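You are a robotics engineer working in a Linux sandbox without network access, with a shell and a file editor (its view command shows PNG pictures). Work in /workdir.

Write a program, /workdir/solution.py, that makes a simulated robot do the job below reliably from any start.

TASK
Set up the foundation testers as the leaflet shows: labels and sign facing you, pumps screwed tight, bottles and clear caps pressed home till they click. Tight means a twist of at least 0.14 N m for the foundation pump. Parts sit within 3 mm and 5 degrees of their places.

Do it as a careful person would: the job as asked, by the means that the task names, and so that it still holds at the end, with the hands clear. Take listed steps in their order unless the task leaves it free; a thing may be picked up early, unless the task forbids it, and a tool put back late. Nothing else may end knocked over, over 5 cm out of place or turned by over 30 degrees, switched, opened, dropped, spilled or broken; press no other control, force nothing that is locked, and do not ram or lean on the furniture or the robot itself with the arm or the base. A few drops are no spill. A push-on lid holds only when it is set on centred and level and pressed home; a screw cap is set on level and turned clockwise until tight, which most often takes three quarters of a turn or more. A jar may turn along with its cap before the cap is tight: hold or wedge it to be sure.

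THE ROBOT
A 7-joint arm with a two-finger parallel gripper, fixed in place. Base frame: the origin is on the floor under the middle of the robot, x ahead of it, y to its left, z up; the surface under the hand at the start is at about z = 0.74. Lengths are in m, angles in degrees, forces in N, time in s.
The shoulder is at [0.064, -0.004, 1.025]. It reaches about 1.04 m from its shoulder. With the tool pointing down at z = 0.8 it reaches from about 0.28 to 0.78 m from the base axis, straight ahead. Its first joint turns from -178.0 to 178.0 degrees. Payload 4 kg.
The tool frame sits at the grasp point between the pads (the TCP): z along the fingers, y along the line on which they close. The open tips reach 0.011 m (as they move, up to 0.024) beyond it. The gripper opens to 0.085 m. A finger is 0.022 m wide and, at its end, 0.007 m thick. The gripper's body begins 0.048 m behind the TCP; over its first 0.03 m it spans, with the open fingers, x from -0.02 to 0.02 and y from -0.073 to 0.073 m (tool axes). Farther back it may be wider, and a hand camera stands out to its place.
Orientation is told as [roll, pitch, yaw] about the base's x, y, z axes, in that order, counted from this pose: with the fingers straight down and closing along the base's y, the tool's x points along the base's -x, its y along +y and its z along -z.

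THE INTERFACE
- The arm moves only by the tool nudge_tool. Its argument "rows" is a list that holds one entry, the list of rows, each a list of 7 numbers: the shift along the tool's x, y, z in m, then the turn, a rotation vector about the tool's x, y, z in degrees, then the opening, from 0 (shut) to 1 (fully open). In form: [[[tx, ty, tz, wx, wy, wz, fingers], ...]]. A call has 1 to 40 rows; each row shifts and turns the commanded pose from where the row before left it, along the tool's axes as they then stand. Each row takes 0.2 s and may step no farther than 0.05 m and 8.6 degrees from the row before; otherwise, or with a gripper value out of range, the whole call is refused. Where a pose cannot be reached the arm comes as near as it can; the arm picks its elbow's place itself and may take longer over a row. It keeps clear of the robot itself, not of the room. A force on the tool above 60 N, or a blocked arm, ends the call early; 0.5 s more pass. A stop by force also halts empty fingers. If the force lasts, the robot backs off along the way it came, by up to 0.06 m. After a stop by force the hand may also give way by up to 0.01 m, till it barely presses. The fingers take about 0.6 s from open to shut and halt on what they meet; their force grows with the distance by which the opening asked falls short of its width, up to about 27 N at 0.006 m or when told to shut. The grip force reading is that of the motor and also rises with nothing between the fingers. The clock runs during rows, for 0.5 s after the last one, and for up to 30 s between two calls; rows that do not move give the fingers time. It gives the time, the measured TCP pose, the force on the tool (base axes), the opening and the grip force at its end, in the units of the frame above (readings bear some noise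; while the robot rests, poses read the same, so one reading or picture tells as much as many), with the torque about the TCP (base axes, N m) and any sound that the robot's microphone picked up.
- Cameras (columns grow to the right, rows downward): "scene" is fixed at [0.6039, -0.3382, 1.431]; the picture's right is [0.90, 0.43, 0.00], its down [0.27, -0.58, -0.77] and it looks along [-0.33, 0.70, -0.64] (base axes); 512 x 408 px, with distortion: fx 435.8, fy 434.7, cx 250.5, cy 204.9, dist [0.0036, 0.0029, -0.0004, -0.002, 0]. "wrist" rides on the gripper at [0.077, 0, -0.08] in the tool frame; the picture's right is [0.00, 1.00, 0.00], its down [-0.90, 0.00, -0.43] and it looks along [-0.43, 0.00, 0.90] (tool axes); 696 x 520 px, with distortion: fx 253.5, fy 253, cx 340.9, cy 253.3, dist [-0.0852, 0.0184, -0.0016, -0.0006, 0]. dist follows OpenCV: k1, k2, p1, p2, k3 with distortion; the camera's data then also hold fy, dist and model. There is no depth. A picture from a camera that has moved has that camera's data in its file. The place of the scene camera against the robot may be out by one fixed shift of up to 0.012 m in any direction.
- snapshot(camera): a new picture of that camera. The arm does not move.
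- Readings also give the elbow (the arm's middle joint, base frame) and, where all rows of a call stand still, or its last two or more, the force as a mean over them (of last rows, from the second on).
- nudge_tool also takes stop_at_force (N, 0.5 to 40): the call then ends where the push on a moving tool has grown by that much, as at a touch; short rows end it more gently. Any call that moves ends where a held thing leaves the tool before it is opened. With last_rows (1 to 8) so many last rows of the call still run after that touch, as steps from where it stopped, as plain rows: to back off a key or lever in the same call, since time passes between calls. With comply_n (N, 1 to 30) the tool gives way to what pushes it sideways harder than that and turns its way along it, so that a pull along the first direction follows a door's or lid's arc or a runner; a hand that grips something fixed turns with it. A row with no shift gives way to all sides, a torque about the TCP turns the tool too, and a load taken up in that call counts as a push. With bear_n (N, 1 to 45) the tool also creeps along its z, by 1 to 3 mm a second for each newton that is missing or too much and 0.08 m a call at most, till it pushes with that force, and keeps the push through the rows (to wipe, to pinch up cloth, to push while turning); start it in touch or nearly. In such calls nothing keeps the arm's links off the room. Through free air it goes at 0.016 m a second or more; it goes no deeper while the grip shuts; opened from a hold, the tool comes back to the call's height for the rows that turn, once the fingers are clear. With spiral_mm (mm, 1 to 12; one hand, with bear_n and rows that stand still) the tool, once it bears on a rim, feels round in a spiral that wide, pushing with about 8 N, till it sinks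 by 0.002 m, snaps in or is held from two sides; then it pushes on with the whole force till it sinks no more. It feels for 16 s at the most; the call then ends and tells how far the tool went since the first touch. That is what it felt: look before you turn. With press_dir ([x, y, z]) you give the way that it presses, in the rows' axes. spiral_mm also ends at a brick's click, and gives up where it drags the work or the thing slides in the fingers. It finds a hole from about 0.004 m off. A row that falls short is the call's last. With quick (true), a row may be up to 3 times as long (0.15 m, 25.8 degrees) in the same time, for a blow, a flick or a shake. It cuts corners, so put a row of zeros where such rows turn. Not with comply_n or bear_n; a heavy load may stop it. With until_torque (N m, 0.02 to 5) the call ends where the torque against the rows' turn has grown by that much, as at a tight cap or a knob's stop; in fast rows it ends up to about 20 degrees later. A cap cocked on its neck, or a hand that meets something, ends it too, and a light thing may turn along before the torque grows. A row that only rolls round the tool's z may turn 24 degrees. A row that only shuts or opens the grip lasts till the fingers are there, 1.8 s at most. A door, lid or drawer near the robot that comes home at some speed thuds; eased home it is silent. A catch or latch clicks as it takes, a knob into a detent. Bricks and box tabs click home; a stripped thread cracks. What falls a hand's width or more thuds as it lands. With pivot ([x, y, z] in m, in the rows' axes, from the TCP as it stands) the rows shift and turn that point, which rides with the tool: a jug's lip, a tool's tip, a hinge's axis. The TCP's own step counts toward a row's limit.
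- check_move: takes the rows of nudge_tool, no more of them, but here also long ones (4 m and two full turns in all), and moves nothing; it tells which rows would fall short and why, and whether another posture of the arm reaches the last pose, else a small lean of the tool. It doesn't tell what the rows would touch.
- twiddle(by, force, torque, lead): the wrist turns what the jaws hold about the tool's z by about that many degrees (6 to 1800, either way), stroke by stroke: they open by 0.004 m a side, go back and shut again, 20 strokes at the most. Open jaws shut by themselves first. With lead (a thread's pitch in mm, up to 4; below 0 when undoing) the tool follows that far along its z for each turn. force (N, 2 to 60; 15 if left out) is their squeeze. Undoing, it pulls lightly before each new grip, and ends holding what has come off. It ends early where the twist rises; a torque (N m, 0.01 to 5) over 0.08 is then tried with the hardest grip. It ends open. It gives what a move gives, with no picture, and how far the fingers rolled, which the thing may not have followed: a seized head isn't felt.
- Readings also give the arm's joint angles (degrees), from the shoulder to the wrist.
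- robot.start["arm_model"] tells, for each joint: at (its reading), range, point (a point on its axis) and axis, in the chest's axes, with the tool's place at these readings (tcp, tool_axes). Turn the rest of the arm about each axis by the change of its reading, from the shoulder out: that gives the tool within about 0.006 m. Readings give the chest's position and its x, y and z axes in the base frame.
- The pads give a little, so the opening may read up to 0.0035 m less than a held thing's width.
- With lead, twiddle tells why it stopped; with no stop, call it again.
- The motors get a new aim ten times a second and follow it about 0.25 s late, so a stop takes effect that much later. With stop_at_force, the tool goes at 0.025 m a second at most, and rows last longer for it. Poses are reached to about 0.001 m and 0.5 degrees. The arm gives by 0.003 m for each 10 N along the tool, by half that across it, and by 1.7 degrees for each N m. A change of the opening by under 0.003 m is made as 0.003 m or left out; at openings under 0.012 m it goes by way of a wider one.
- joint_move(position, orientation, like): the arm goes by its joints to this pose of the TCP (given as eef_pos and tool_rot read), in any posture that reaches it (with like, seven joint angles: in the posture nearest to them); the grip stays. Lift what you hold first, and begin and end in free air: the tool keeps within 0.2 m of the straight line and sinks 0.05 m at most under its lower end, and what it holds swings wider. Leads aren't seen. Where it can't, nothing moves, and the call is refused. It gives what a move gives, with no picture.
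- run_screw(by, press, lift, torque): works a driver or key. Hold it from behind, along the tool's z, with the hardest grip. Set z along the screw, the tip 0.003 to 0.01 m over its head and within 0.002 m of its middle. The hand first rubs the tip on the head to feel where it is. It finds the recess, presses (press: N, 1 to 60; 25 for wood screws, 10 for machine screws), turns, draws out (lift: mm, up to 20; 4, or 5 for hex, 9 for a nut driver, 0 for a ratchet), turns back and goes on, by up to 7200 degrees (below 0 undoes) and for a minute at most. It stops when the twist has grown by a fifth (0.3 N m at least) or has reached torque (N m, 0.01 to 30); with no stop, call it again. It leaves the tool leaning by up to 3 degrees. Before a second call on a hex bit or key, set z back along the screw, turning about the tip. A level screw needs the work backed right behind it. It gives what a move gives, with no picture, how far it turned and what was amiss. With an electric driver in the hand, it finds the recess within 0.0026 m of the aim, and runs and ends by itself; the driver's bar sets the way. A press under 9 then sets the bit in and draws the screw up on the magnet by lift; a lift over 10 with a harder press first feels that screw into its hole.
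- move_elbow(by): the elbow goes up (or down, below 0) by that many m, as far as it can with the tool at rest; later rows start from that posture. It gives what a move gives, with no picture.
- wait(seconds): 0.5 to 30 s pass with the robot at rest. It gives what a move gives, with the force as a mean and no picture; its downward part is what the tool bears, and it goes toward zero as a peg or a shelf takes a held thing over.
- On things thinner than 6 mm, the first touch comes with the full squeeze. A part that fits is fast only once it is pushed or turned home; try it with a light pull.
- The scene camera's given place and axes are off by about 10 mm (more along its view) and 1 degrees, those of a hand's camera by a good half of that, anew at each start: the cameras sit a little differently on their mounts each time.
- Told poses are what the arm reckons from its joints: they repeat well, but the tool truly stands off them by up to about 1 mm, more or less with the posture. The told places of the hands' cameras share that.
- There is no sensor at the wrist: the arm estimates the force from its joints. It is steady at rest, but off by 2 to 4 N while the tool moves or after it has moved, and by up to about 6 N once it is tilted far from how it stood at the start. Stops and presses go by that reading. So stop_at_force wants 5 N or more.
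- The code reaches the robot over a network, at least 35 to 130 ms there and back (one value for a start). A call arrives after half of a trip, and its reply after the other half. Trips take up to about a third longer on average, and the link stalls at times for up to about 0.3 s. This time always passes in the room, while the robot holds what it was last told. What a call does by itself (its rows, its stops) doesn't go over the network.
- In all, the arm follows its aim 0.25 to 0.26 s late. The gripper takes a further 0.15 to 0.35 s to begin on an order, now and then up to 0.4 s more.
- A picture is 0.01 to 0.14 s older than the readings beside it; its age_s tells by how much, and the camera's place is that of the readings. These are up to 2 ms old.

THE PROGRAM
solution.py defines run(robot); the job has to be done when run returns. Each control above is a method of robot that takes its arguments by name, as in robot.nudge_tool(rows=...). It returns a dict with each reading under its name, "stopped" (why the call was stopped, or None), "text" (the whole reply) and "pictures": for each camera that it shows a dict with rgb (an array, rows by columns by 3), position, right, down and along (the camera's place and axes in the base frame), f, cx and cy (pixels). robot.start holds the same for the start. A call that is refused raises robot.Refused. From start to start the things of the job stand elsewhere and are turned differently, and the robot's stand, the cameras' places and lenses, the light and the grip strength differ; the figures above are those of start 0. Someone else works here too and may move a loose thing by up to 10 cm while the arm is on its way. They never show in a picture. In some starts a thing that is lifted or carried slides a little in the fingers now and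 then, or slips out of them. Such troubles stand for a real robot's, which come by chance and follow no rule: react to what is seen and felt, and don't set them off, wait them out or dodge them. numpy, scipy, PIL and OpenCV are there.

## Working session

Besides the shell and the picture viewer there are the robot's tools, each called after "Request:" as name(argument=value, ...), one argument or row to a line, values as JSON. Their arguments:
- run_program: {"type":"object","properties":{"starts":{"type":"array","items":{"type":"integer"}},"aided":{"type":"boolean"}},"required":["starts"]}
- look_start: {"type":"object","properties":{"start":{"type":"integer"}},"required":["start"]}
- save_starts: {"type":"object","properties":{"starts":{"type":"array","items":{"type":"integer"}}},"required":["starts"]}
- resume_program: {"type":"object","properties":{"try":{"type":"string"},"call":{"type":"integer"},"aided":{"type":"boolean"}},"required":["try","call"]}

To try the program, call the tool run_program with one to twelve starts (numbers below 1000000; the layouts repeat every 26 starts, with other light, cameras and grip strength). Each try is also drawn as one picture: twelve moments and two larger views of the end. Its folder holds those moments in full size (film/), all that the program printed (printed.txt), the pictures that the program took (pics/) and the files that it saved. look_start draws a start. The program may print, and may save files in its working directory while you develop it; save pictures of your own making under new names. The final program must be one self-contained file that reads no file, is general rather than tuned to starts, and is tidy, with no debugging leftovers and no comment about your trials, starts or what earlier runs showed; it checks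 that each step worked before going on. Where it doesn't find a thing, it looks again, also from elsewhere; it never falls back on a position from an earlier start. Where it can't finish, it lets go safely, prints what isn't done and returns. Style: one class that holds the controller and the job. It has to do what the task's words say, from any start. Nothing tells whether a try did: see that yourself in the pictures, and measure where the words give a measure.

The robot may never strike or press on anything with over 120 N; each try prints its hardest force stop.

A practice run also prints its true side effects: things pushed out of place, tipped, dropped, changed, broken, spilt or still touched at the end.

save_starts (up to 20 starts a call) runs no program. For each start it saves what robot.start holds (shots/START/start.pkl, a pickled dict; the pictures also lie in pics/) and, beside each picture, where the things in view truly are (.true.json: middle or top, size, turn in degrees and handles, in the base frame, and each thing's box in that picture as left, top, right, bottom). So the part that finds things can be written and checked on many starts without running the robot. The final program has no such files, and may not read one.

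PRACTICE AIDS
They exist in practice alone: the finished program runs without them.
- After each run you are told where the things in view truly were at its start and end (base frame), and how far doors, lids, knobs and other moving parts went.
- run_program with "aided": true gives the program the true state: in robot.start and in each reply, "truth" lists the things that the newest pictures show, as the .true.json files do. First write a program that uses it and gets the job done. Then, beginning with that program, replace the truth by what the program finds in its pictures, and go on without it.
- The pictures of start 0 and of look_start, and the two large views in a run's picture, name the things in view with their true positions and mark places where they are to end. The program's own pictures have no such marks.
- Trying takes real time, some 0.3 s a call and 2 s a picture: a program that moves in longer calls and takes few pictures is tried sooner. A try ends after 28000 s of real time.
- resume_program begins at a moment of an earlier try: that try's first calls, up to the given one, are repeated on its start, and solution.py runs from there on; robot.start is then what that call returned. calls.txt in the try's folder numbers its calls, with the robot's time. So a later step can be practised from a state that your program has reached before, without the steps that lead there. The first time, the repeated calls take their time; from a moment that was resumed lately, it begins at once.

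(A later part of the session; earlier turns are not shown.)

```bash
cd /workdir && cat src/c_motion.py
```

```text
class TesterJob:
    """The arm's controller, what it knows of the table, and the job."""

    def __init__(self, robot):
        self.robot = robot
        self.clicked = False
        self.take_reading(robot.start)
        self.aim_pos, self.aim_rot = self.pos.copy(), self.rot.copy()
        self.opening = FULL_OPENING
        self.learn_arm(robot.start)
        self.mount_error = np.zeros(6)
        self.red_gain = None
        self.table = self.tray = self.rack = self.rest = self.sign = self.leaflet = None
        self.columns = [thing("keep out", (x, y, TABLE_Z), np.eye(3), ((0, height, radius, None),))
                        for x, y, height, radius in ROBOT_COLUMNS]
        self.surroundings = []
        self.loose = []
        self.fitted = []
        self.load = None
        self.home = {"bottle": [], "pump": [], "cap": [], "sign": []}
        self.surveyed = False
        self.setbacks = 0
        self.chance = np.random.default_rng(0)

    # ---------------------------------------------------------------- kinematics

    def learn_arm(self, start):
        """Fold the arm's model back to zero angles, where its axes lie along y and z."""
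        model = start["arm_model"]
        self.limits = np.array(model["range"])
        chest_rot, chest = np.array(start["chest axes"]).T, np.array(start["chest position"])
        points = np.array(model["point"] + [model["tcp"]]) @ chest_rot.T + chest
        self.root = points[0]
        self.links = []
        rot = np.eye(3)
        for joint, (axis, sense) in enumerate(JOINT_AXES):
            rot = rot @ turn(axis, sense * model["at"][joint])
            self.links.append(rot.T @ (points[joint + 1] - points[joint]))
        self.flange = rot.T @ chest_rot @ np.array(model["tool_axes"]).T

    def forward(self, angles):
        """The tool's position and axes, and the joints' places, for joint angles (..., 7)."""
        rot = np.eye(3)
        places = [np.broadcast_to(self.root, angles.shape[:-1] + (3,))]
        for joint, (axis, sense) in enumerate(JOINT_AXES):
            rot = rot @ turn(axis, sense * angles[..., joint])
            places.append(places[-1] + rot @ self.links[joint])
        return places[-1], rot @ self.flange, places

    def inverse(self, pos, rot):
        """Joint angles (..., postures, 7) for tool poses; NaN where a posture cannot reach."""
        links = self.links
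        hand = (rot @ self.flange.T)[..., None, :, :]
        wrist = pos[..., None, :] - hand @ (links[5] + links[6]) - self.root - links[0] * UP
        swing = np.array(ELBOW_SWINGS, float)
        upper, lower = links[1] * (1, 0, 1) + links[2], links[3] + links[4]
        offset = links[0][1] + links[1][1]
        sideways = offset + upper[1] + lower[1]
        lengths = np.hypot(upper[0], upper[2]), np.hypot(lower[0], lower[2])
        skew = np.degrees(np.arctan2(lower[0], lower[2]) - np.arctan2(upper[0], upper[2]))
        with np.errstate(invalid="ignore"):
            for _ in range(2):
                span = (wrist ** 2).sum(-1) + offset ** 2 - 2 * offset * sideways - (upper[1] + lower[1]) ** 2
                cosine = (span - lengths[0] ** 2 - lengths[1] ** 2) / (2 * lengths[0] * lengths[1])
                bend = np.degrees(np.arccos(cosine)) - skew
                arm = apply(turn(2, -swing), upper + turn(1, bend) @ lower)
                sideways = offset + arm[..., 1]
            ahead = np.sqrt(wrist[..., 0] ** 2 + wrist[..., 1] ** 2 - sideways ** 2)
            slew = bearing(wrist) - np.degrees(np.arctan2(sideways, ahead))
            lift = np.degrees(np.arctan2(ahead, wrist[..., 2]) - np.arctan2(arm[..., 0], arm[..., 2]))
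            forearm = turn(2, slew) @ turn(1, lift) @ turn(2, -swing) @ turn(1, bend)
            left = np.swapaxes(forearm, -1, -2) @ hand
            roll = -bearing(left[..., :, 2])
            pitch = np.degrees(np.arccos(np.clip(left[..., 2, 2], -1, 1)))
            spin = -np.degrees(np.arctan2(left[..., 2, 1], -left[..., 2, 0]))
            angles = np.stack([slew, lift, swing + 0 * slew, bend, roll, pitch, spin], -1)
            flipped = angles * (1, 1, 1, 1, 1, -1, 1) + (0, 0, 0, 0, 180, 0, 180)
            return wrap(np.concatenate([angles, flipped], -2))

    def strain(self, angles):
        """How awkward postures are: near a joint's limit, a straight wrist or a swung elbow."""
        room = np.minimum(angles - self.limits[:, 0], self.limits[:, 1] - angles)
        least = np.array([10, 6, 10, 5, 10, 5, 10])
        cost = (np.clip(1 - (room - least) / 20, 0, 1) ** 2).sum(-1) * 2
        cost += 3 * np.clip(1 - np.abs(angles[..., 5]) / 25, 0, 1)
        cost += 3 * np.clip(1 - (angles[..., 3] - 12) / 20, 0, 1)
        cost += np.abs(angles[..., 2]) / 50 + np.abs(angles[..., 4]) / 200
        return np.where((room > least).all(-1) & (angles[..., 3] > 12), cost, np.inf)

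    # ---------------------------------------------------------------- keeping clear

    def obstacles(self, *leaving_out):
        items = [self.tray, self.rack, self.rest, self.sign, self.leaflet]
        items += self.columns + self.surroundings + self.loose + self.fitted
        skipped = leaving_out + (self.load and self.load.item,)
        return [item for item in items if item is not None and not any(item is other for other in skipped)]

    @staticmethod
    def gap(centres, radii, obstacles):
        """The least distance from the obstacles of each set of balls (sets, balls, 3)."""
        least = np.full(len(centres), AMPLE_GAP)
        hubs = centres.mean(1)
        spread = (np.linalg.norm(centres - hubs[:, None], axis=-1) + radii).max(initial=0)
        for item in obstacles:
            near = distance_to(item, hubs) < spread + least
            if near.any():
                least[near] = np.minimum(least[near], (distance_to(item, centres[near]) - radii).min(1))
        return least

    def ball_gap(self, pos, rot, balls, obstacles, floor=0.0):
        """The gap that balls which ride with the tool leave to the obstacles and the table."""
        centres = pos[:, None] + np.einsum("nij,bj->nbi", rot, balls[:, :3])
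        height = (centres[..., 2] - balls[:, 3]).min(1) - TABLE_Z
        return np.minimum(self.gap(centres, balls[:, 3], obstacles), height + floor)

    def arm_gap(self, angles, obstacles):
        places = self.forward(angles)[2]
        centres = np.concatenate([np.linspace(places[2], places[3], 2, endpoint=False, axis=1),
                                  np.linspace(places[3], places[5], 6, axis=1)], 1)
        height = centres[..., 2].min(1) - 0.055 - TABLE_Z
        return np.minimum(self.gap(centres, np.full(8, 0.055), obstacles), height)

    @staticmethod
    def load_balls(load):
        """Balls in the tool frame that cover a held thing."""
        balls = []
        for low, high, half_x, half_y in load.item.shape:
            radius = max(0.01, half_x * (1.4 if half_y else 1))
            reach = max(0, (half_y or 0) - radius)
            balls += [(0, y, z, radius) for z in np.linspace(low + 0.004, high - 0.004, 5)
                      for y in np.unique(np.linspace(-reach, reach, 9))]
        balls = np.array(balls)
        return np.c_[balls[:, :3] @ load.rot.T + load.pos, balls[:, 3]]

    def rate(self, pos, rot, rises, opening, obstacles, coming_from=None):
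        """Rate tool poses that are reached straight from above, by way of these heights.

        Gives each pose's cost (inf if it cannot be done) and the posture at its highest point.
        """
        path = pos[:, None] + np.multiply.outer(rises, UP)
        angles = self.inverse(path[:, [0, -1]], rot[:, None])
        with np.errstate(invalid="ignore"):
            before = self.angles if coming_from is None else coming_from
            costs = self.strain(angles).max(1) + effort(before, angles[:, 1]) / 300
            costs += angles[:, 1, :, 5] * before[5] < 0
            costs[~(np.abs(angles[:, 0] - angles[:, 1]).max(-1) < 40)] = np.inf
        best = costs.argmin(1)
        index = np.arange(len(pos))
        cost, angles = costs[index, best], angles[index, :, best]
        fingers, body = hand_balls(opening)
        gap = np.full(len(pos), AMPLE_GAP)
        for step in range(len(rises)):
            live = np.isfinite(cost) & (gap > 0.001)
            if live.any():
                at = path[live, step], rot[live]
                gap[live] = np.minimum.reduce([
                    gap[live], self.ball_gap(*at, fingers, obstacles, floor=0.02),
                    self.ball_gap(*at, body, obstacles) + 0.002])
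        live = np.isfinite(cost) & (gap > 0.001)
        if live.any():
            gap[live] = np.minimum(gap[live], self.arm_gap(angles[live, 0], obstacles) - 0.01)
        cost = cost + 6 * np.clip(1 - gap / 0.012, 0, 1) ** 2
        cost += 0.5 * self.setbacks * self.chance.random(len(pos))      # so that a new try differs
        return np.where(gap > 0.001, cost, np.inf), angles[:, 1]

    # ---------------------------------------------------------------- moving

    def take_reading(self, reply):
        self.reply = reply
        self.pos = np.array(reply["eef_pos"])
        self.rot = Rotation.from_euler("xyz", reply["tool_rot"], degrees=True).as_matrix() @ FINGERS_DOWN
        self.angles = np.array(reply["joint angles"])
        self.width = reply["width"]
        heard = [line for line in reply.get("text", "").splitlines() if line.startswith("heard")]
        self.clicked |= any("snap" in line or "click" in line for line in heard)
        return reply

    def hold_here(self):
        self.aim_pos, self.aim_rot = self.pos.copy(), self.rot.copy()

    def send(self, rows, **options):
        """Run rows; after a stop or a press the aim is where the tool stands."""
        rows = [[float(value) for value in row] + [self.opening / FULL_OPENING] for row in rows]
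        for first in range(0, len(rows), 40):
            reply = self.take_reading(self.robot.nudge_tool(rows=[rows[first:first + 40]], **options))
            if reply["stopped"] or "bear_n" in options:
                self.hold_here()
                break
        self.check_hold()
        return reply

    def check_hold(self):
        if self.load and self.width < 0.4 * self.load.width:
            item, self.load = self.load.item, None
            self.forget(item)
            raise RuntimeError(f"the {item.kind} slipped out of the fingers")

    def forget(self, item):
        self.loose = [other for other in self.loose if other is not item]

    def move(self, pos, rot=None, step=0.03, **options):
        """Go in a straight line."""
        rot = self.aim_rot if rot is None else rot
        twist = Rotation.from_matrix(self.aim_rot.T @ rot).as_rotvec(degrees=True)
        shift = pos - self.aim_pos
        count = int(max(1, np.ceil(np.linalg.norm(shift) / step), np.ceil(np.linalg.norm(twist) / 8)))
        rows = []
        for row in range(count):
            axes = self.aim_rot @ Rotation.from_rotvec(twist * row / count, degrees=True).as_matrix()
            rows.append(np.r_[axes.T @ shift, twist] / count)
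        self.aim_pos, self.aim_rot = np.array(pos), rot
        return self.send(rows, **options)

    def rise(self, height, **options):
        return self.move(self.aim_pos + height * UP, **options)

    def settle(self, pos, rot=None, within=0.0004):
        """Go to a pose, then take out what the joints' friction leaves over."""
        self.move(pos, rot, step=0.015)
        for _ in range(4):
            miss = (pos - self.pos) * (1, 1, 0)
            if np.linalg.norm(miss) < within or np.linalg.norm(miss) > 0.004:
                break
            self.move(self.aim_pos + 0.7 * miss)

    def set_opening(self, opening):
        self.opening = float(np.clip(opening, 0, FULL_OPENING))
        self.send([STILL] * 2)

    def free_test(self, goal):
        """A test of whether postures keep clear of everything; near here and the goal, less room will do."""
        fingers, body = hand_balls(max(self.opening, self.width))
        groups = [fingers, body] + ([self.load_balls(self.load)] if self.load else [])
        obstacles = self.obstacles()

        def gaps(angles):
            pos, rot, _ = self.forward(angles)
            found = [self.ball_gap(pos, rot, balls, obstacles) for balls in groups]
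            return pos, np.minimum.reduce(found + [self.arm_gap(angles, obstacles)])

        def free(angles):
            pos, gap = gaps(angles)
            wanted = (end_gaps - 0.003 + 0.2 * np.linalg.norm(pos[:, None] - ends, axis=-1)).min(1)
            return gap >= np.minimum(wanted, 0.02)

        ends, end_gaps = gaps(np.array([self.angles, goal]))
        return free

    def raised(self, angles, heights):
        """Postures like this one with the tool higher, drawn in where the reach asks for it."""
        pos, rot, _ = self.forward(angles)
        inward = unit((self.root - pos) * (1, 1, 0))
        options = self.inverse(np.array([pos + height * UP + share * height * inward
                                         for height in heights for share in (0, 0.7)]), rot)
        change = np.where(np.isfinite(self.strain(options)), np.abs(options - angles).max(-1), np.inf)
        return options[np.arange(len(options)), change.argmin(1)][change.min(1) < 60]

    def hazard(self, angles):
        """How much a way through these postures counts: a load is best carried low and over the table."""
        if not self.load:
            return 1
        pos = self.forward(angles)[0]
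        overhang = (np.abs((pos - self.table.pos) @ self.table.rot)[..., :2] - self.table.shape[0][2:]).max(-1)
        return 1 + 20 * np.maximum(pos[..., 2] - TABLE_Z - 0.15, 0) + 40 * np.maximum(overhang + 0.06, 0)

    def route(self, goal):
        """Postures that lead clear from here to the goal: the shortest way through a growing set of stops."""
        free = self.free_test(goal)
        stops = np.array([self.angles, goal])
        more = np.vstack([self.raised(angles, (0.015, 0.04, 0.07, 0.1, 0.14, 0.2))
                          for angles in np.linspace(*stops, 5 if self.load else 3)])
        tested = {}
        for scatter in (10, 20, 30, 40, 0):
            stops = np.vstack([stops, more[free(more)] if len(more) else more])
            lengths = (effort(stops[:, None], stops) + 15) * self.hazard((stops[:, None] + stops) / 2)
            lengths[[a for a, b in tested if not tested[a, b]], [b for a, b in tested if not tested[a, b]]] = np.inf
            for _ in range(150):
                toward_goal = dijkstra(lengths, indices=1, return_predecessors=True)[1]
                if toward_goal[0] < 0:
                    break
                way = [0]
                while way[-1] != 1:
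                    way.append(toward_goal[way[-1]])
                for a, b in zip(way, way[1:]):
                    if (a, b) not in tested:
                        path = np.linspace(stops[a], stops[b], 2 + int(effort(stops[a], stops[b]) / 2.5))
                        tested[a, b] = tested[b, a] = free(path).all()
                    if not tested[a, b]:
                        lengths[a, b] = lengths[b, a] = np.inf
                        break
                else:
                    return stops[way]
            pairs = stops[self.chance.integers(len(stops), size=(2, 80))]
            more = pairs.mean(0) + self.chance.normal(0, scatter, (80, 7)) * (0.6, 0.6, 0.6, 1, 1.5, 1, 2)
            more = more[np.isfinite(self.strain(more))]
        return None

    def swing(self, start, posture, pose=None):
        """One leg by the joints; a leg that the robot will not plan is taken in halves."""
        pos, rot = pose or self.forward(posture)[:2]
        told = Rotation.from_matrix(rot @ FINGERS_DOWN).as_euler("xyz", degrees=True)
        try:
            self.take_reading(self.robot.joint_move(
                position=pos.tolist(), orientation=told.tolist(), like=posture.tolist()))
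            self.aim_pos, self.aim_rot = pos, rot
        except self.robot.Refused:
            if np.abs(posture - start).max() > 8:
                self.swing(start, (start + posture) / 2)
                return self.swing((start + posture) / 2, posture, pose)
            self.move(pos, rot, step=0.015)
        if self.reply["stopped"]:
            self.hold_here()
        self.check_hold()
        if np.linalg.norm(self.pos - pos) > 0.008 or angle_between(self.rot, rot) > 3:
            raise RuntimeError("the arm did not get where it was sent")

    def travel(self, pos, rot, posture):
        """Go through free air to a pose, ending in the given posture."""
        stops = self.route(posture)
        while stops is None:
            if self.pos[2] > TABLE_Z + 0.25 or self.rise(0.04, stop_at_force=20)["stopped"] \
                    or self.aim_pos[2] - self.pos[2] > 0.01:
                raise RuntimeError("no clear way for the arm")
            stops = self.route(posture)
        way = [stops[0]]
        for a, b in zip(stops, stops[1:]):
            count = int(np.ceil(max(np.abs(b - a)[:6].max() / 40, abs(b[6] - a[6]) / 120, 0.01)))
            way += list(np.linspace(a, b, count + 1)[1:])
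        for start, end in zip(way, way[1:-1]):
            self.swing(start, end)
        self.swing(way[-2], posture, (pos, rot))
```

```bash
cd /workdir && cat src/d_plan.py
```

```text
    # ---------------------------------------------------------------- choosing grips and places

    def at(self, x, y, z=0.0):
        """A point given in the tray's frame."""
        return self.tray.pos + self.tray.rot @ (x, y, z)

    @staticmethod
    def side_grip(part, hold, opening, lean, roll, spin):
        """The tool's poses at the side of parts, leaning toward their top, and how deep the tips go."""
        rot = part.rot @ turn(1, -90) @ turn(0, roll) @ turn(1, lean) @ turn(2, spin) @ FINGERS_DOWN
        point = part.pos + part.rot[..., 2] * hold
        corner = 0.011 * np.abs(rot[..., 2, 0]) + (opening / 2 + 0.008) * np.abs(rot[..., 2, 1])
        depth = np.minimum((point[..., 2] - ground(part) - 0.0025 - corner) / -rot[..., 2, 2], 0.012)
        return point + (depth - TIP)[..., None] * rot[..., 2], rot, depth

    @staticmethod
    def make_grip(part, cost, pos, rot, posture, opening, width, hover, lean=0.0, roll=0.0):
        """A grip, with where the part will sit in the tool's frame; the pads roll it square to them."""
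        load = Record(item=part, pos=rot.T @ (part.pos - pos), rot=rot.T @ part.rot @ turn(2, roll),
                      posture=posture, width=width, widest=width + 0.003)
        if part.kind == "bottle" and not stands(part):
            load.widest += width * abs(np.sin(np.radians(roll)))
        return Record(cost=cost, pos=pos, rot=rot, posture=posture, opening=opening, hover=hover, lean=lean, load=load)

    def side_grips(self, part, holds, leans):
        """The ways to take a part that lies or stands on its head, best first: one for each lean and spin."""
        best = {}
        obstacles = self.obstacles()
        for (hold, width, most_roll, across, extra), slack in product(holds, (0.02, 0.011, 0.006)):
            rolls = range(-most_roll, most_roll + 1, 5)
            if stands(part):
                rolls, leans, across = range(0, 360, 90 if part.kind == "bottle" else 30), (-37, -45, -55), 0
            lean, roll, spin = combinations_of((0,) if across else leans, rolls, (across, across + 180))
            opening = max(width + slack, 0.013)
            pos, rot, depth = self.side_grip(part, hold, opening, lean, roll, spin)
            squared = np.swapaxes(part.rot @ turn(2, roll), 1, 2)
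            shut = self.ball_gap(apply(squared, pos - part.pos), squared @ rot, hand_balls(width)[0],
                                 [thing(part.kind, np.zeros(3), np.eye(3))], floor=1.0)
            sound = np.flatnonzero((depth > 0.0025) & (shut > -0.002))
            cost, postures = self.rate(pos[sound], rot[sound], RISES, opening, obstacles)
            cost += extra + np.abs(roll[sound]) / 12 * (not stands(part)) + np.clip(0.006 - depth[sound], 0, 1) * 300
            for i, total, posture in zip(sound, cost, postures):
                key = lean[i], spin[i]
                if total < (best[key].cost if key in best else np.inf):
                    best[key] = self.make_grip(part, total, pos[i], rot[i], posture, opening, width, RISES[-1],
                                               lean[i], roll[i])
        return sorted(best.values(), key=lambda grip: grip.cost)

    def rated_grips(self, part, pos, rot, width, extra, rises):
        """Those of these grips that can be done, each with its handiest opening, best first."""
        openings = width + np.array([0.04, 0.02, 0.011, 0.006])
        costs, postures = zip(*(self.rate(pos, rot, rises, opening, self.obstacles()) for opening in openings))
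        return sorted((self.make_grip(part, costs[best][i] + extra[i], pos[i], rot[i], postures[best][i],
                                      openings[best], width, rises[-1])
                       for i, best in enumerate(np.argmin(costs, 0)) if np.isfinite(costs[best][i])),
                      key=lambda grip: grip.cost)

    def top_grips(self, part):
        """The ways to take an upright part from above; shutting along its doubtful way centres it."""
        height, width = TOP_HOLDS[part.kind]
        rot = pointing_down(bearing(part.rot[:, 0]) + np.arange(0, 360, 90 if part.kind == "bottle" else 15))
        extra = np.zeros(len(rot)) if part.doubt is None else 3 * np.abs(rot[..., 0] @ part.doubt)
        pos = np.tile(part.pos + (height + TIP) * UP, (len(rot), 1))
        return self.rated_grips(part, pos, rot, width, extra, RISES)

    def sign_grips(self):
        """The ways to take the sign by its upper edge or by a side edge."""
        _, height, thickness, half = SHAPES["sign"][0]
        spots = [(side, height - 0.02) for side in np.linspace(0.02 - half, half - 0.02, 7)]
        spots += [(sense * (half - 0.02), height - down) for sense in (1, -1) for down in (0.045, 0.07)]
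        side, level, lean, heading = np.array([(*spot, lean, heading) for spot, lean, heading
                                               in product(spots, range(-75, 76, 15), (90, -90))]).T
        rot = self.sign.rot @ turn(0, lean) @ pointing_down(heading)
        pads = self.sign.pos + np.outer(side, self.sign.rot[:, 1]) + np.outer(level, UP)
        return self.rated_grips(self.sign, pads + (0.012 - TIP) * rot[..., 2], rot, 2 * thickness,
                                40 * np.abs(side) + np.abs(lean) / 30, RISES[:-1])

    def best_release(self, load, part_pos, part_rot, opening, rises=RISES, extra=0.0):
        """Of these poses for a held part, the one that the hand reaches best, or None."""
        rot = part_rot @ load.rot.T
        pos = part_pos - rot @ load.pos
        cost, postures = self.rate(pos, rot, rises, opening, self.obstacles(load.item), load.posture)
        cost = cost + extra
        if not np.isfinite(cost).any():
            return None
        i = cost.argmin()
        return Record(cost=cost[i], pos=pos[i], rot=rot[i], posture=postures[i], opening=opening,
                      part_pos=part_pos[i], part_rot=part_rot[i], hover=rises[-1])

    def rack_place(self, kind, x):
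        """Where a part's lower end is when it stands on the pump rack; a pump hangs in a hole by its collar."""
        return self.rack.pos + self.rack.rot @ (x, 0, self.rack.shape[0][1] - COLLAR * (kind == "pump"))

    def rack_places(self, part):
        """The free places on the pump rack where this part could stand, and what a grip from above costs there."""
        rot = pointing_down(np.arange(0, 360, 30))
        height, width = TOP_HOLDS[part.kind]
        places = []
        for x in RACK_HOLES if part.kind == "pump" else RACK_SPOTS:
            place = self.rack_place(part.kind, x)
            if all(np.linalg.norm((middle(other) - place)[:2]) > 0.05
                   for other in self.loose if other is not part and on_rack(other)):
                pos = np.tile(place + (height + TIP) * UP, (len(rot), 1))
                cost = np.sort(self.rate(pos, rot, RISES, width + 0.02, self.obstacles(part))[0])[len(rot) // 2]
                places += [(place, cost)] * int(np.isfinite(cost))
        return places

    def stand_release(self, load, places):
        """Where and how to stand a held part on the pump rack, or None."""
        if not places:
            return None
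        spins = np.arange(0, 360, 15.0)
        pos, cost = (np.repeat(values, len(spins), 0) for values in zip(*places))
        return self.best_release(load, pos, np.tile(turn(2, spins), (len(places), 1, 1)), load.width + 0.018,
                                 RISES if load.item.kind == "pump" else RISES[:-1], cost - cost.min())

    def home_release(self, load, shade):
        """How to bring a held part to its place in the tray; for a pump, with room to turn the hand."""
        kind = load.item.kind
        place = self.at(*POCKETS[shade], SEATS[kind])
        rot = self.tray.rot @ turn(2, np.arange(0, 360, 360 if kind == "bottle" else 15))
        extra = 0.0
        if kind == "pump":
            pos = np.tile(place - rot[0] @ load.rot.T @ load.pos - THREAD_DEPTH * UP, (len(rot), 1))
            gaps = self.ball_gap(pos, rot @ load.rot.T, hand_balls(0)[1], self.obstacles(load.item))
            tightest = np.min([np.roll(gaps, step) for step in range(-8, 9)], 0)
            extra = 300 * np.clip(0.012 - tightest, 0, 1)
        return self.best_release(load, np.tile(place, (len(rot), 1)), rot, load.width + 0.012, RISES, extra)

    @staticmethod
    def best_plan(grips, release_for, count):
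        """The cheapest of the first few grips for which there is a release, with that release, or None."""
        plans = ((grip, release_for(grip)) for grip in grips)
        feasible = islice((plan for plan in plans if plan[1]), count)
        return min(feasible, key=lambda plan: plan[0].cost + plan[1].cost, default=None)

    def plan_fitting(self, part, shade):
        """A grip on an upright part, and the release at its place, or None."""
        return self.best_plan(self.top_grips(part), lambda grip: self.home_release(grip.load, shade), 4)

    def plan_sign(self, goal):
        """A grip on the sign, and a release that leaves it standing like this, or None."""
        return self.best_plan(self.sign_grips(), lambda grip: self.best_release(
            grip.load, goal.pos[None], goal.rot[None], grip.load.width + 0.012, RISES[:-1]), 12)

    def sign_in_rest(self):
        return thing("sign", self.rest.pos + REST_FLOOR * UP, self.rest.rot)

    def sign_in_slot(self, turned=0):
        return thing("sign", self.at(SLOT_X, 0, SEATS["sign"]), self.tray.rot @ turn(2, turned))

    def sign_is_parked(self):
        return self.sign is not None and distance_to(self.tray, self.sign.pos) < 0

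    def plan_righting(self, part):
        """A leaning grip on a lying part, and a release that stands it on the rack, or None."""
        plans = []
        places = self.rack_places(part)
        for grip in [] if stands(part) else self.side_grips(part, HOLDS[part.kind][:1], RIGHTING_LEANS):
            release = self.stand_release(grip.load, places)
            if release:
                grip.cost += release.cost + abs(grip.lean - 45) / 20
                plans.append((grip, release))
        return min(plans, key=lambda plan: plan[0].cost, default=None)

    def open_places(self, part):
        """Lying poses on the open table where a leaning grip on this part would be easy."""
        x, y, heading = combinations_of(np.arange(-0.175, -0.02, 0.025), np.arange(-0.15, 0.28, 0.03),
                                        range(0, 360, 20))
        rot = lying(heading)
        centre = self.tray.pos + np.c_[x, y, np.full(len(x), RADIUS[part.kind])] @ self.tray.rot.T
        pos = centre - rot[..., 2] * LENGTH[part.kind] / 2
        obstacles = self.obstacles(part) + self.testers()
        spine = np.c_[np.zeros((5, 2)), np.linspace(0, LENGTH[part.kind], 5), np.full(5, RADIUS[part.kind])]
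        room = self.ball_gap(pos, rot, spine, obstacles, floor=1.0)
        pos, rot, room = pos[room > 0.008], rot[room > 0.008], room[room > 0.008]
        if not len(pos):
            return pos, rot, room
        hold, width = HOLDS[part.kind][0][:2]
        grips = (self.side_grip(thing(part.kind, pos, rot), hold, width + 0.02, 42, 0, spin) for spin in (0, 180))
        cost = np.minimum(*(self.rate(*grip[:2], RISES, width + 0.02, obstacles)[0] + 0.5 * i
                            for i, grip in enumerate(grips)))
        cost += 2 * np.clip(1 - room / 0.03, 0, 1) + 2 * np.linalg.norm(pos - part.pos, axis=1)
        order = [i for i in np.argsort(cost)[:120] if np.isfinite(cost[i])]
        return pos[order], rot[order], cost[order]

    def plan_shift(self, part):
        """A grip on a part and a release that lays it down in the open, or None."""
        grips = self.side_grips(part, HOLDS[part.kind], SHIFTING_LEANS)
        pos, rot, extra = self.open_places(part) if grips else ([], [], [])
        plans = ((grip, self.best_release(grip.load, pos, rot, grip.opening, extra=extra))
                 for grip in sorted(grips, key=lambda grip: grip.cost + abs(grip.lean) / 40) if len(pos))
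        return min(islice((plan for plan in plans if plan[1]), 6), default=None,
                   key=lambda plan: plan[0].cost + abs(plan[0].lean) / 40 + plan[1].cost / 2)

    def plan_drag(self, part):
        """A pose of the shut finger tips on a lying part's back, and the way into more room, or None."""
        obstacles = self.obstacles(part)
        back = waist(part) + RADIUS[part.kind] * UP
        ways = turn(2, np.arange(0, 360, 15))[..., 0]
        spine = np.linspace(part.pos, part.pos + LENGTH[part.kind] * part.rot[:, 2], 5)
        room = sum(self.gap(spine + reach * ways[:, None], np.zeros(5), [grown(item, 0.008) for item in obstacles])
                   - np.maximum(distance_to(self.table, (back + 3 * reach * ways) * (1, 1, 0) + TABLE_Z * UP), 0)
                   for reach in (0.005, 0.015))
        way = ways[room.argmax()]
        lean, heading = combinations_of((0, 10, 20), range(0, 360, 15))
        rot = Rotation.from_rotvec(np.outer(lean, np.cross(UP, way)), degrees=True).as_matrix() @ pointing_down(heading)
        pos = back + 0.011 * np.sin(np.radians(lean))[:, None] * UP - TIP * rot[..., 2]
        cost, postures = self.rate(pos, rot, RISES, 0.0, obstacles)
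        cost += self.rate(pos + DRAG * way, rot, RISES, 0.0, obstacles)[0] + lean / 5 + 2 * np.abs(rot[..., 1] @ way)
        i = cost.argmin()
        return Record(pos=pos[i], rot=rot[i], posture=postures[i], way=way) if np.isfinite(cost[i]) else None

    def testers(self):
        """The room that the finished testers will take."""
        return [thing("tester", self.at(*pocket), self.tray.rot) for pocket in POCKETS.values()]

    def grip_cost(self, part, fitted, sign):
        """What the easiest grip on a lying part would cost with these things in the tray, and the sign there."""
        before = self.fitted, self.sign
        self.fitted, self.sign = fitted, sign
        grips = self.side_grips(part, HOLDS[part.kind], SHIFTING_LEANS)
        self.fitted, self.sign = before
        return grips[0].cost if grips else np.inf

    def will_be_hemmed_in(self, part):
        """Whether a part is much easier to take now than it will be with the testers standing."""
        if stands(part) or min(distance_to(tester, middle(part)) for tester in self.testers()) > 0.13:
            return False
        now, later = (self.grip_cost(part, fitted, self.sign) for fitted in (self.fitted, self.testers()))
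        return later > max(now + 1.5, 4)

    def barred_by_sign(self, part):
        """Whether a part can only be taken with the sign out of its rest."""
        if stands(part) or distance_to(self.rest, middle(part)) > 0.15:
            return False
        barred, free = (self.grip_cost(part, self.fitted, sign) for sign in (self.sign_in_rest(), self.sign_in_slot()))
        return barred > max(free + 5, 12)
```

```bash
cd /workdir && cat src/e_see.py
```

```text
    # ---------------------------------------------------------------- seeing

    def hand_view(self, picture):
        """A view of the hand's camera, with the fingers and what they hold masked out."""
        view = make_view(picture, self.mount_error, self.red_gain)
        fingers = hand_balls(self.width)[0]
        masks = np.split(fingers[fingers[:, 2] > -0.045], 2) + ([self.load_balls(self.load)] if self.load else [])
        for balls in masks:
            around = balls[:, None, :3] + (balls[:, None, 3:] + 0.004) * np.vstack([np.eye(3), -np.eye(3)])
            pixels = project(view, around.reshape(-1, 3) @ self.rot.T + self.pos)
            cv2.fillConvexPoly(view.hidden, cv2.convexHull(pixels.astype(np.int32)), 1)
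        view.hidden[HAND_ROW:] = 1
        return view

    def snapshot(self):
        return self.hand_view(self.robot.snapshot(camera="wrist")["pictures"]["wrist"])

    def shows_table(self, view, points, items):
        """Whether the rays through these points would reach the table past the given things."""
        way = points - view.pos
        free = way[..., 2] < 0
        if self.table:
            free &= in_line_of_sight(self.table, view.pos, points)
        for item in items:
            if item.kind != "keep out" and free.any():
                free[free] = ~in_line_of_sight(item, view.pos, points[free])
        return free

    def in_sight(self, view, points, items):
        """Whether none of these things stands between the camera and the points."""
        clear = np.ones(points.shape[:-1], bool)
        for item in items:
            if item.kind != "keep out":
                clear &= ~in_line_of_sight(item, points, view.pos)
        return clear

    def find_edges(self, view, item, reach, standing_for):
        """Where a thing's outline is seen, and how many points were looked for.

        It is looked for against the table; that of a part that has gone astray, against anything.
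        """
        points, directions, normals = outline(view, item)
        beside, others = points + 0.002 * normals, self.obstacles(item, standing_for)
        if item.astray:
            wanted = self.in_sight(view, beside, others) & ~in_line_of_sight(item, view.pos, beside)
            image, least = view.logs, 0.04
        else:
            wanted = self.shows_table(view, beside, [grown(other, 0.002) for other in others] + [item])
            image, least = np.maximum(view.blueness, -0.1), 0.045 * TABLE_BLUENESS
        if item.kind == "tray":
            # Its glossy sides mirror the table, and black has no hue to speak of.
            wanted &= points[:, 2] > TABLE_Z + item.shape[0][1] - 1e-4
            image, least = view.rgb[..., 2] - view.rgb[..., 0], 2.25
        if not wanted.any():
            return np.zeros((0, 3)), np.zeros((0, 2)), np.zeros((0, 2)), 0
        points, directions, normals = points[wanted], directions[wanted], normals[wanted]
        pixels = project(view, points)
        across = unit(project(view, points + 1e-3 * directions) - pixels)[:, ::-1] * (1, -1)
        across *= np.sign(((project(view, points + 1e-3 * normals) - pixels) * across).sum(1))[:, None]
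        offsets, slopes = find_steps(view, image, pixels, across, reach, first_rise=item.kind == "tray")
        seen = slopes > least
        return points[seen], (pixels + offsets[:, None] * across)[seen], across[seen], np.isfinite(slopes).sum()

    def fit(self, item, views, reaches=(5, 3, 2), calibrate=False, standing_for=None):
        """Shift and turn a thing, and mend the camera's mount if asked, till its outline meets the edges.

        It gets its support, the share of its outline that was confirmed, and its weight, the evidence for it.
        A part that lies astray may also be raised and sloped.
        """
        def motion(values):
            lift, slope = values[4:] if sloping else (0, 0)
            rot = turn(2, values[2]) @ item.rot @ turn(1, slope) @ item.rot.T
            return rot, pivot + (values[0], values[1], lift) - rot @ pivot

        def misses(values):
            if calibrate:
                for view in views:
                    remount(view, values[4:])
            rot, shift = motion(values)
            return values[3] + np.concatenate([((project(view, points @ rot.T + shift) - pixels) * across).sum(1)
                                               for view, (points, pixels, across, _) in zip(views, edges)])

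        sloping = item.astray and not stands(item)
        scale = np.array([0.003, 0.003, 3, 0.3] + ([0.01] * 3 + [0.02] * 3) * calibrate + [0.002, 3] * int(sloping))
        for reach in reaches:
            pivot = middle(item)
            edges = [self.find_edges(view, item, reach, standing_for) for view in views]
            start = np.r_[np.zeros(4), self.mount_error] if calibrate else np.zeros(len(scale))
            values = least_squares(lambda v: np.r_[misses(v), 0.3 * v / scale], start,
                                   loss="soft_l1", f_scale=0.3, x_scale=scale, max_nfev=15).x
            confirmed, looked_for = (np.abs(misses(values)) < 0.6 * reach).sum(), sum(edge[3] for edge in edges)
            rot, shift = motion(values)
            item.pos, item.rot = rot @ item.pos + shift, rot @ item.rot
            item.support = confirmed / max(looked_for, 1)
            item.weight = confirmed - CHANCE_SUPPORT * looked_for
            if calibrate:
                self.mount_error = values[4:]
        return item

    def spot_tray(self, view):
        """The dark oblong on the blue table in one picture, roughly, and how well it fits."""
        steps = np.arange(-1, 1, 2 * CELL)
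        cells = np.stack(np.meshgrid(steps[len(steps) // 3:], steps, [TABLE_Z + 0.02], indexing="ij"), -1)[:, :, 0]
        blue = view.blueness > 0.6 * TABLE_BLUENESS
        grey = view.rgb.mean(2)
        dark = (grey < 0.8 * np.median(grey[blue])) & ~blue if blue.any() else blue
        blue, dark = (np.nan_to_num(sample(view, np.float32(mask), project(view, cells))) for mask in (blue, dark))
        steps = np.arange(-40, 41) * 2 * CELL
        window = np.stack(np.meshgrid(steps, steps, [0.015], indexing="ij"), -1)[:, :, 0]
        best = 0, None
        for heading in range(-90, 90, 5):
            distance = distance_to(thing("tray", (0, 0, 0), turn(2, heading)), window)
            inside, around = np.float32(distance < 0), np.float32((distance > 0.012) & (distance < 0.04))
            score = cv2.filter2D(dark, -1, inside / inside.sum()) * cv2.filter2D(blue, -1, around / around.sum())
            if score.max() > best[0]:
                pos = cells.reshape(-1, 3)[score.argmax()] - 0.02 * UP
                best = score.max(), thing("tray", pos, turn(2, heading + 180 * (turn(2, heading)[:, 0] @ pos < 0)))
        return best

    def map_table(self, views, known):
        """A map in the tray's frame of how solid each cell is (NaN if unseen), and in how many views."""
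        x, y = np.arange(-0.3, 0.32, CELL), np.arange(-0.42, 0.42, CELL)
        cells = np.stack(np.meshgrid(x, y, [MAP_HEIGHT], indexing="ij"), -1)[:, :, 0] @ self.tray.rot.T + self.tray.pos
        solid = np.full(cells.shape[:2], np.nan, np.float32)
        count = np.zeros(cells.shape[:2], int)
        for view in views:
            here = 1 - sample(view, view.blueness, project(view, cells)) / TABLE_BLUENESS
            seen = np.isfinite(here)
            seen[seen] = self.shows_table(view, cells[seen], [grown(item, 0.003) for item in known])
            solid[seen] = np.fmin(solid[seen], here[seen])
            count += seen
        return cells, solid, count

    def place_model(self, model, cell, heading):
        """A copy of a model that stands at the origin, moved to a cell of the map."""
        rot = self.tray.rot @ turn(2, heading)
        return thing(model.kind, cell - MAP_HEIGHT * UP + rot @ model.pos, rot @ model.rot, model.shape)

    def find_fixtures(self, views):
        """Find the table's edges, the leaflet, the pump rack and the sign in its rest."""
        parked = self.sign if self.sign_is_parked() else None
        self.table = self.rack = self.rest = self.sign = self.leaflet = None
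        self.surroundings = []
        cells, solid, _ = self.map_table(views, [self.tray])
        blue = cv2.morphologyEx(np.uint8(solid < 0.4), cv2.MORPH_OPEN, np.ones((7, 7), np.uint8))
        labels = cv2.connectedComponents(blue)[1]
        top = (cells[labels == np.bincount(labels[labels > 0]).argmax()] - self.tray.pos) @ self.tray.rot
        low, high = np.percentile(top, [0.05, 99.95], axis=0)
        self.table = thing("table", self.at(*(low + high)[:2] / 2), self.tray.rot,
                           ((-0.001, 0, *(high - low)[:2] / 2),))
        on_table = distance_to(self.table, cells - MAP_HEIGHT * UP) < 0.001
        evidence = np.float32(np.nan_to_num(2 * np.clip(solid, 0, 1) - 1) * on_table)
        for kind, skew, step in (("leaflet", 12, 3), ("rack", 30, 5), ("rest", 45, 5)):
            model = thing(kind, (0, 0, 0), np.eye(3), LEAFLET_FOOT if kind == "leaflet" else None)
            score, heading = match(evidence, model, range(-skew, skew + 1, step), 0.012)
            best = np.unravel_index(score.argmax(), score.shape)
            item = self.place_model(model, cells[best], heading[best])
            if kind == "leaflet":
                item.pos -= item.rot[:, 0] * LEAFLET_FOOT[0][2]
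                item.rot = item.rot @ turn(1, LEAFLET_LEAN)
                item.shape = SHAPES[kind]
                item.pos += item.rot[:, 0] * item.shape[0][2]
            setattr(self, kind, item)
            evidence[distance_to(item, cells) < 0.004] = 0
        self.surroundings = self.beyond_table(high[0], low[1])
        self.sign = parked or self.sign_in_rest()
        self.fit(self.rack, views, (8, 5, 3, 2))
        self.fit(self.rest, views, (8, 5, 3, 2))
        self.sign = parked or self.sign_in_rest()

    def keep_out(self, xs, ys, height):
        """A block that stands on the table's plane, between limits given in the tray's frame."""
        return thing("keep out", self.at(np.mean(xs), np.mean(ys)), self.tray.rot,
                     ((0, height, np.ptp(xs) / 2, np.ptp(ys) / 2),))

    def beyond_table(self, rear, right):
        """The wall behind the table, and the nearer and the farther things on the next table."""
        return [self.keep_out((rear - 0.005, 1), (-1.5, 1.5), 1.2),
                self.keep_out((-0.5, -0.05), (-1, right - 0.055), 0.2),
                self.keep_out((-0.5, 1), (-1, right - 0.135), 0.3)]

    def guesses(self, cells, solid):
        """Poses of parts that might explain what a map shows."""
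        def peaks(score, least):
            places = np.argwhere((score > least) & (score == cv2.dilate(score, np.ones((11, 11)))))
            return sorted(map(tuple, places), key=lambda place: -score[place])[:6]

        solid = np.clip(solid, 0, 1)
        for kind in ("bottle", "pump"):
            score, heading = match(np.nan_to_num(2 * solid - 1), flat(kind), range(0, 360, 10), 0.008)
            for place in peaks(score, 0.2):
                yield from (self.place_model(flat(kind), cells[place], heading[place] + flip) for flip in (0, 180))
        model = thing("bottle", (0, 0, 0), np.eye(3))
        score, heading = match(np.nan_to_num(2 * solid - 1), model, range(0, 90, 10), 0.008)
        yield from (self.place_model(model, cells[place], heading[place]) for place in peaks(score, 0.5))
        opaque = cv2.dilate(cv2.erode(np.uint8(solid > 0.85), np.ones((2, 2))), np.ones((5, 5))) > 0
        faint = np.where(opaque, 0, np.minimum(np.nan_to_num(solid), 0.45))
        model = thing("cap", (0, 0, 0), np.eye(3))
        for place in peaks(match(faint, model, [0], 0.014)[0], 0.04):
            yield self.place_model(model, cells[place], 0)
            yield from (self.place_model(flat("cap"), cells[place], heading) for heading in range(0, 180, 45))

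    def may_be(self, part):
        """Whether a guess has enough to go on, is of a kind that is missing, and is where a part can be."""
        spine = part.pos + np.outer(np.linspace(0.15, 0.85, 5), part.rot[:, 2] * LENGTH[part.kind])
        fixed = [self.tray, self.rack, self.rest] + ([] if stands(part) else self.fitted)
        return (part.weight > LIKELY_WEIGHT and self.missing(part.kind) > 0
                and all(distance_to(other, spine).min() > 0.003 for other in self.loose)
                and all(distance_to(item, waist(part)) > RADIUS[part.kind] / 2 for item in fixed)
                and not in_line_of_sight(self.leaflet, waist(part), waist(part) + UP))

    def find_parts(self, views, parked):
        """Find the loose parts on the table: of guesses that overlap, the best confirmed one stands."""
        self.loose = list(parked)
        cells, solid, _ = self.map_table(views, self.obstacles())
        guesses = [self.fit(guess, views, (5, 3)) for guess in self.guesses(cells, solid)]
        guesses = [self.fit(guess, views, (3, 2)) for guess in guesses if guess.support > 0.3]
        for part in sorted(guesses, key=lambda guess: -guess.weight):
            if self.may_be(part):
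                self.loose.append(part)
        for part in self.loose[len(parked):]:
            self.fit(part, views, (3, 2))
            self.note_tone(part, views)

    def seats_of(self, kind):
        """The holes in which a part may have come to stand."""
        seats = [self.at(*POCKETS[shade], SEATS[kind]) for shade in self.wanted(kind)]
        if kind == "pump":
            seats += [self.rack_place(kind, x) for x in RACK_HOLES]
        return [thing(kind, seat, self.tray.rot) for seat in seats]

    def strays(self, kind, views):
        """Lists of likely poses of a part: on the rack, on the tray, and wherever the table does not show bare."""
        cells, solid, _ = self.map_table(views, self.obstacles())
        cells, solid = cells[::2, ::2] - MAP_HEIGHT * UP, solid[::2, ::2]
        fields = [edge_field(view) for view in views]
        near_table = distance_to(self.table, cells + 0.03 * self.tray.rot[:, 1]) < 0.001
        floor = (near_table | (distance_to(self.table, cells) < 0.001)) & ~(solid < (0.12 if kind == "cap" else 0.6))
        tops = np.vstack([cells[distance_to(item, cells + 0.01 * UP) < 0] + item.shape[0][1] * UP
                          for item in (self.rack, self.tray)])
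        for spots, slopes, found in ((tops, (0,), self.seats_of(kind)), (cells[floor], (0, 22, -22), [])):
            for item in self.obstacles():
                if item.kind != "keep out":
                    spots = spots[distance_to(item, spots + RADIUS[kind] * UP) > 0.8 * RADIUS[kind]]
            models = list(resting(kind, slopes))
            tiles = np.round((spots - self.tray.pos) @ self.tray.rot / 0.15)
            poses = [self.best_pose(models, spots[(tiles == tile).all(1)], views, fields)
                     for tile in np.unique(tiles, axis=0)]
            found += [part for _, part in sorted(poses, key=lambda pose: -pose[0])[:8]]
            for part in found:
                part.astray = True
                self.fit(part, views, (5, 4, 3, 2, 2))
            yield sorted(found, key=lambda part: -part.weight)

    def best_pose(self, models, spots, views, fields):
        """The one of these models that best fits the edges at one of these spots, and its score."""
        centre = spots.mean(0)
        parts = [thing(model.kind, model.pos + centre, model.rot) for model in models]
        scores = np.zeros((len(parts), len(spots)))
        sights = [self.in_sight(view, spots + 0.015 * UP, self.obstacles())
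                  & np.isfinite(sample(view, view.blueness, project(view, spots[None]))[0]) for view in views]
        worth = [sight.mean() / np.linalg.norm(view.pos - centre) for view, sight in zip(views, sights)]
        for i in np.argsort(worth)[-5:]:
            for row, part in enumerate(parts):
                scores[row] += sights[i] * agreement(views[i], fields[i], part, spots - centre)
        model, spot = np.unravel_index(scores.argmax(), scores.shape)
        parts[model].pos += spots[spot] - centre
        return scores.max(), parts[model]

    def colours(self, view, item, points):
        """The colours on a patch of a thing's surface, or None where it is not all in sight."""
        colours = sample(view, view.rgb, project(view, points))
        ends = points[[0, 0, -1, -1], [0, -1, 0, -1]]
        seen = self.in_sight(view, ends, self.obstacles(item)).all() and np.isfinite(colours).all()
        return colours + 1 if seen else None

    def note_tone(self, part, views):
        """Note how pale a bottle's best lit face is against the table: much blue and little yellow."""
        if part.kind != "bottle":
            return
        for view, spin in product(views, range(0, 360, 90)):
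            rot = part.rot @ turn(2, spin)
            points = patch(part.pos, rot, 0.018, (-0.011, 0.011), (0.012, 0.055), 0.004)
            seen = rot[2, 0] > -0.5 + (not stands(part)) and unit(view.pos - points[0, 0]) @ rot[:, 0] > 0.3
            colours = self.colours(view, part, points) if seen else None
            table = view.rgb[view.blueness > 0.75 * TABLE_BLUENESS][::7]
            if colours is not None and len(table):
                _, green, blue = np.log(np.median(colours, (0, 1)) / np.median(table, 0))
                part.tones.append(2 * blue - green)

    def name_shades(self):
        """Share the shades that are still wanted among the loose bottles."""
        bottles = [part for part in self.loose if part.kind == "bottle"]
        wanted = [shade for shade in POCKETS if shade not in self.home["bottle"]]
        tones = [np.percentile(part.tones, 20) if part.tones else np.nan for part in bottles]
        best = min(permutations(wanted, len(bottles)),
                   key=lambda shades: np.nansum([(TONES[shade] - tone) ** 2 for shade, tone in zip(shades, tones)]))
        for part, shade in zip(bottles, best):
            part.shade = shade

    def print_on_face(self, view, bottle, rot):
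        """How much fine print there is on that face of a bottle toward which rot's x points."""
        colours = self.colours(view, bottle, patch(bottle.pos, rot, 0.018, (-0.012, 0.012), (0.014, 0.056), 0.0005))
        if colours is None:
            return np.nan
        fine = cv2.GaussianBlur(np.log(colours.mean(2) + 10), (0, 0), 1.2)
        detail = fine - cv2.GaussianBlur(fine, (0, 0), 4)
        return np.abs(detail - detail.mean(0)).mean()

    @staticmethod
    def end_fullness(view, cap, end):
        """How full a cap's tint is just inside an end (0 or 1) seen edge on; at the shut end it is fainter."""
        across = unit(np.cross(cap.pos - view.pos, cap.rot[:, 2]))
        along = end * LENGTH["cap"] + (1 - 2 * end) * np.arange(-0.007, 0.011, 0.00025)
        points = cap.pos + along[:, None, None] * cap.rot[:, 2] + np.linspace(-0.011, 0.011, 45)[:, None] * across
        tint = np.log(sample(view, view.rgb, project(view, points)) + 12) @ (1, 1, -2)
        profile = np.sort(tint, 1)[:, 12:-8].mean(1)
        outside, inside = profile[:12].mean(), profile[-16:].mean()
        if not inside - outside > 0.05:
            return np.nan
        profile = (profile - outside) / (inside - outside)
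        edge = np.flatnonzero(profile[:-14] < 0.3)[-1]
        return profile[edge + 8:edge + 14].mean()
```

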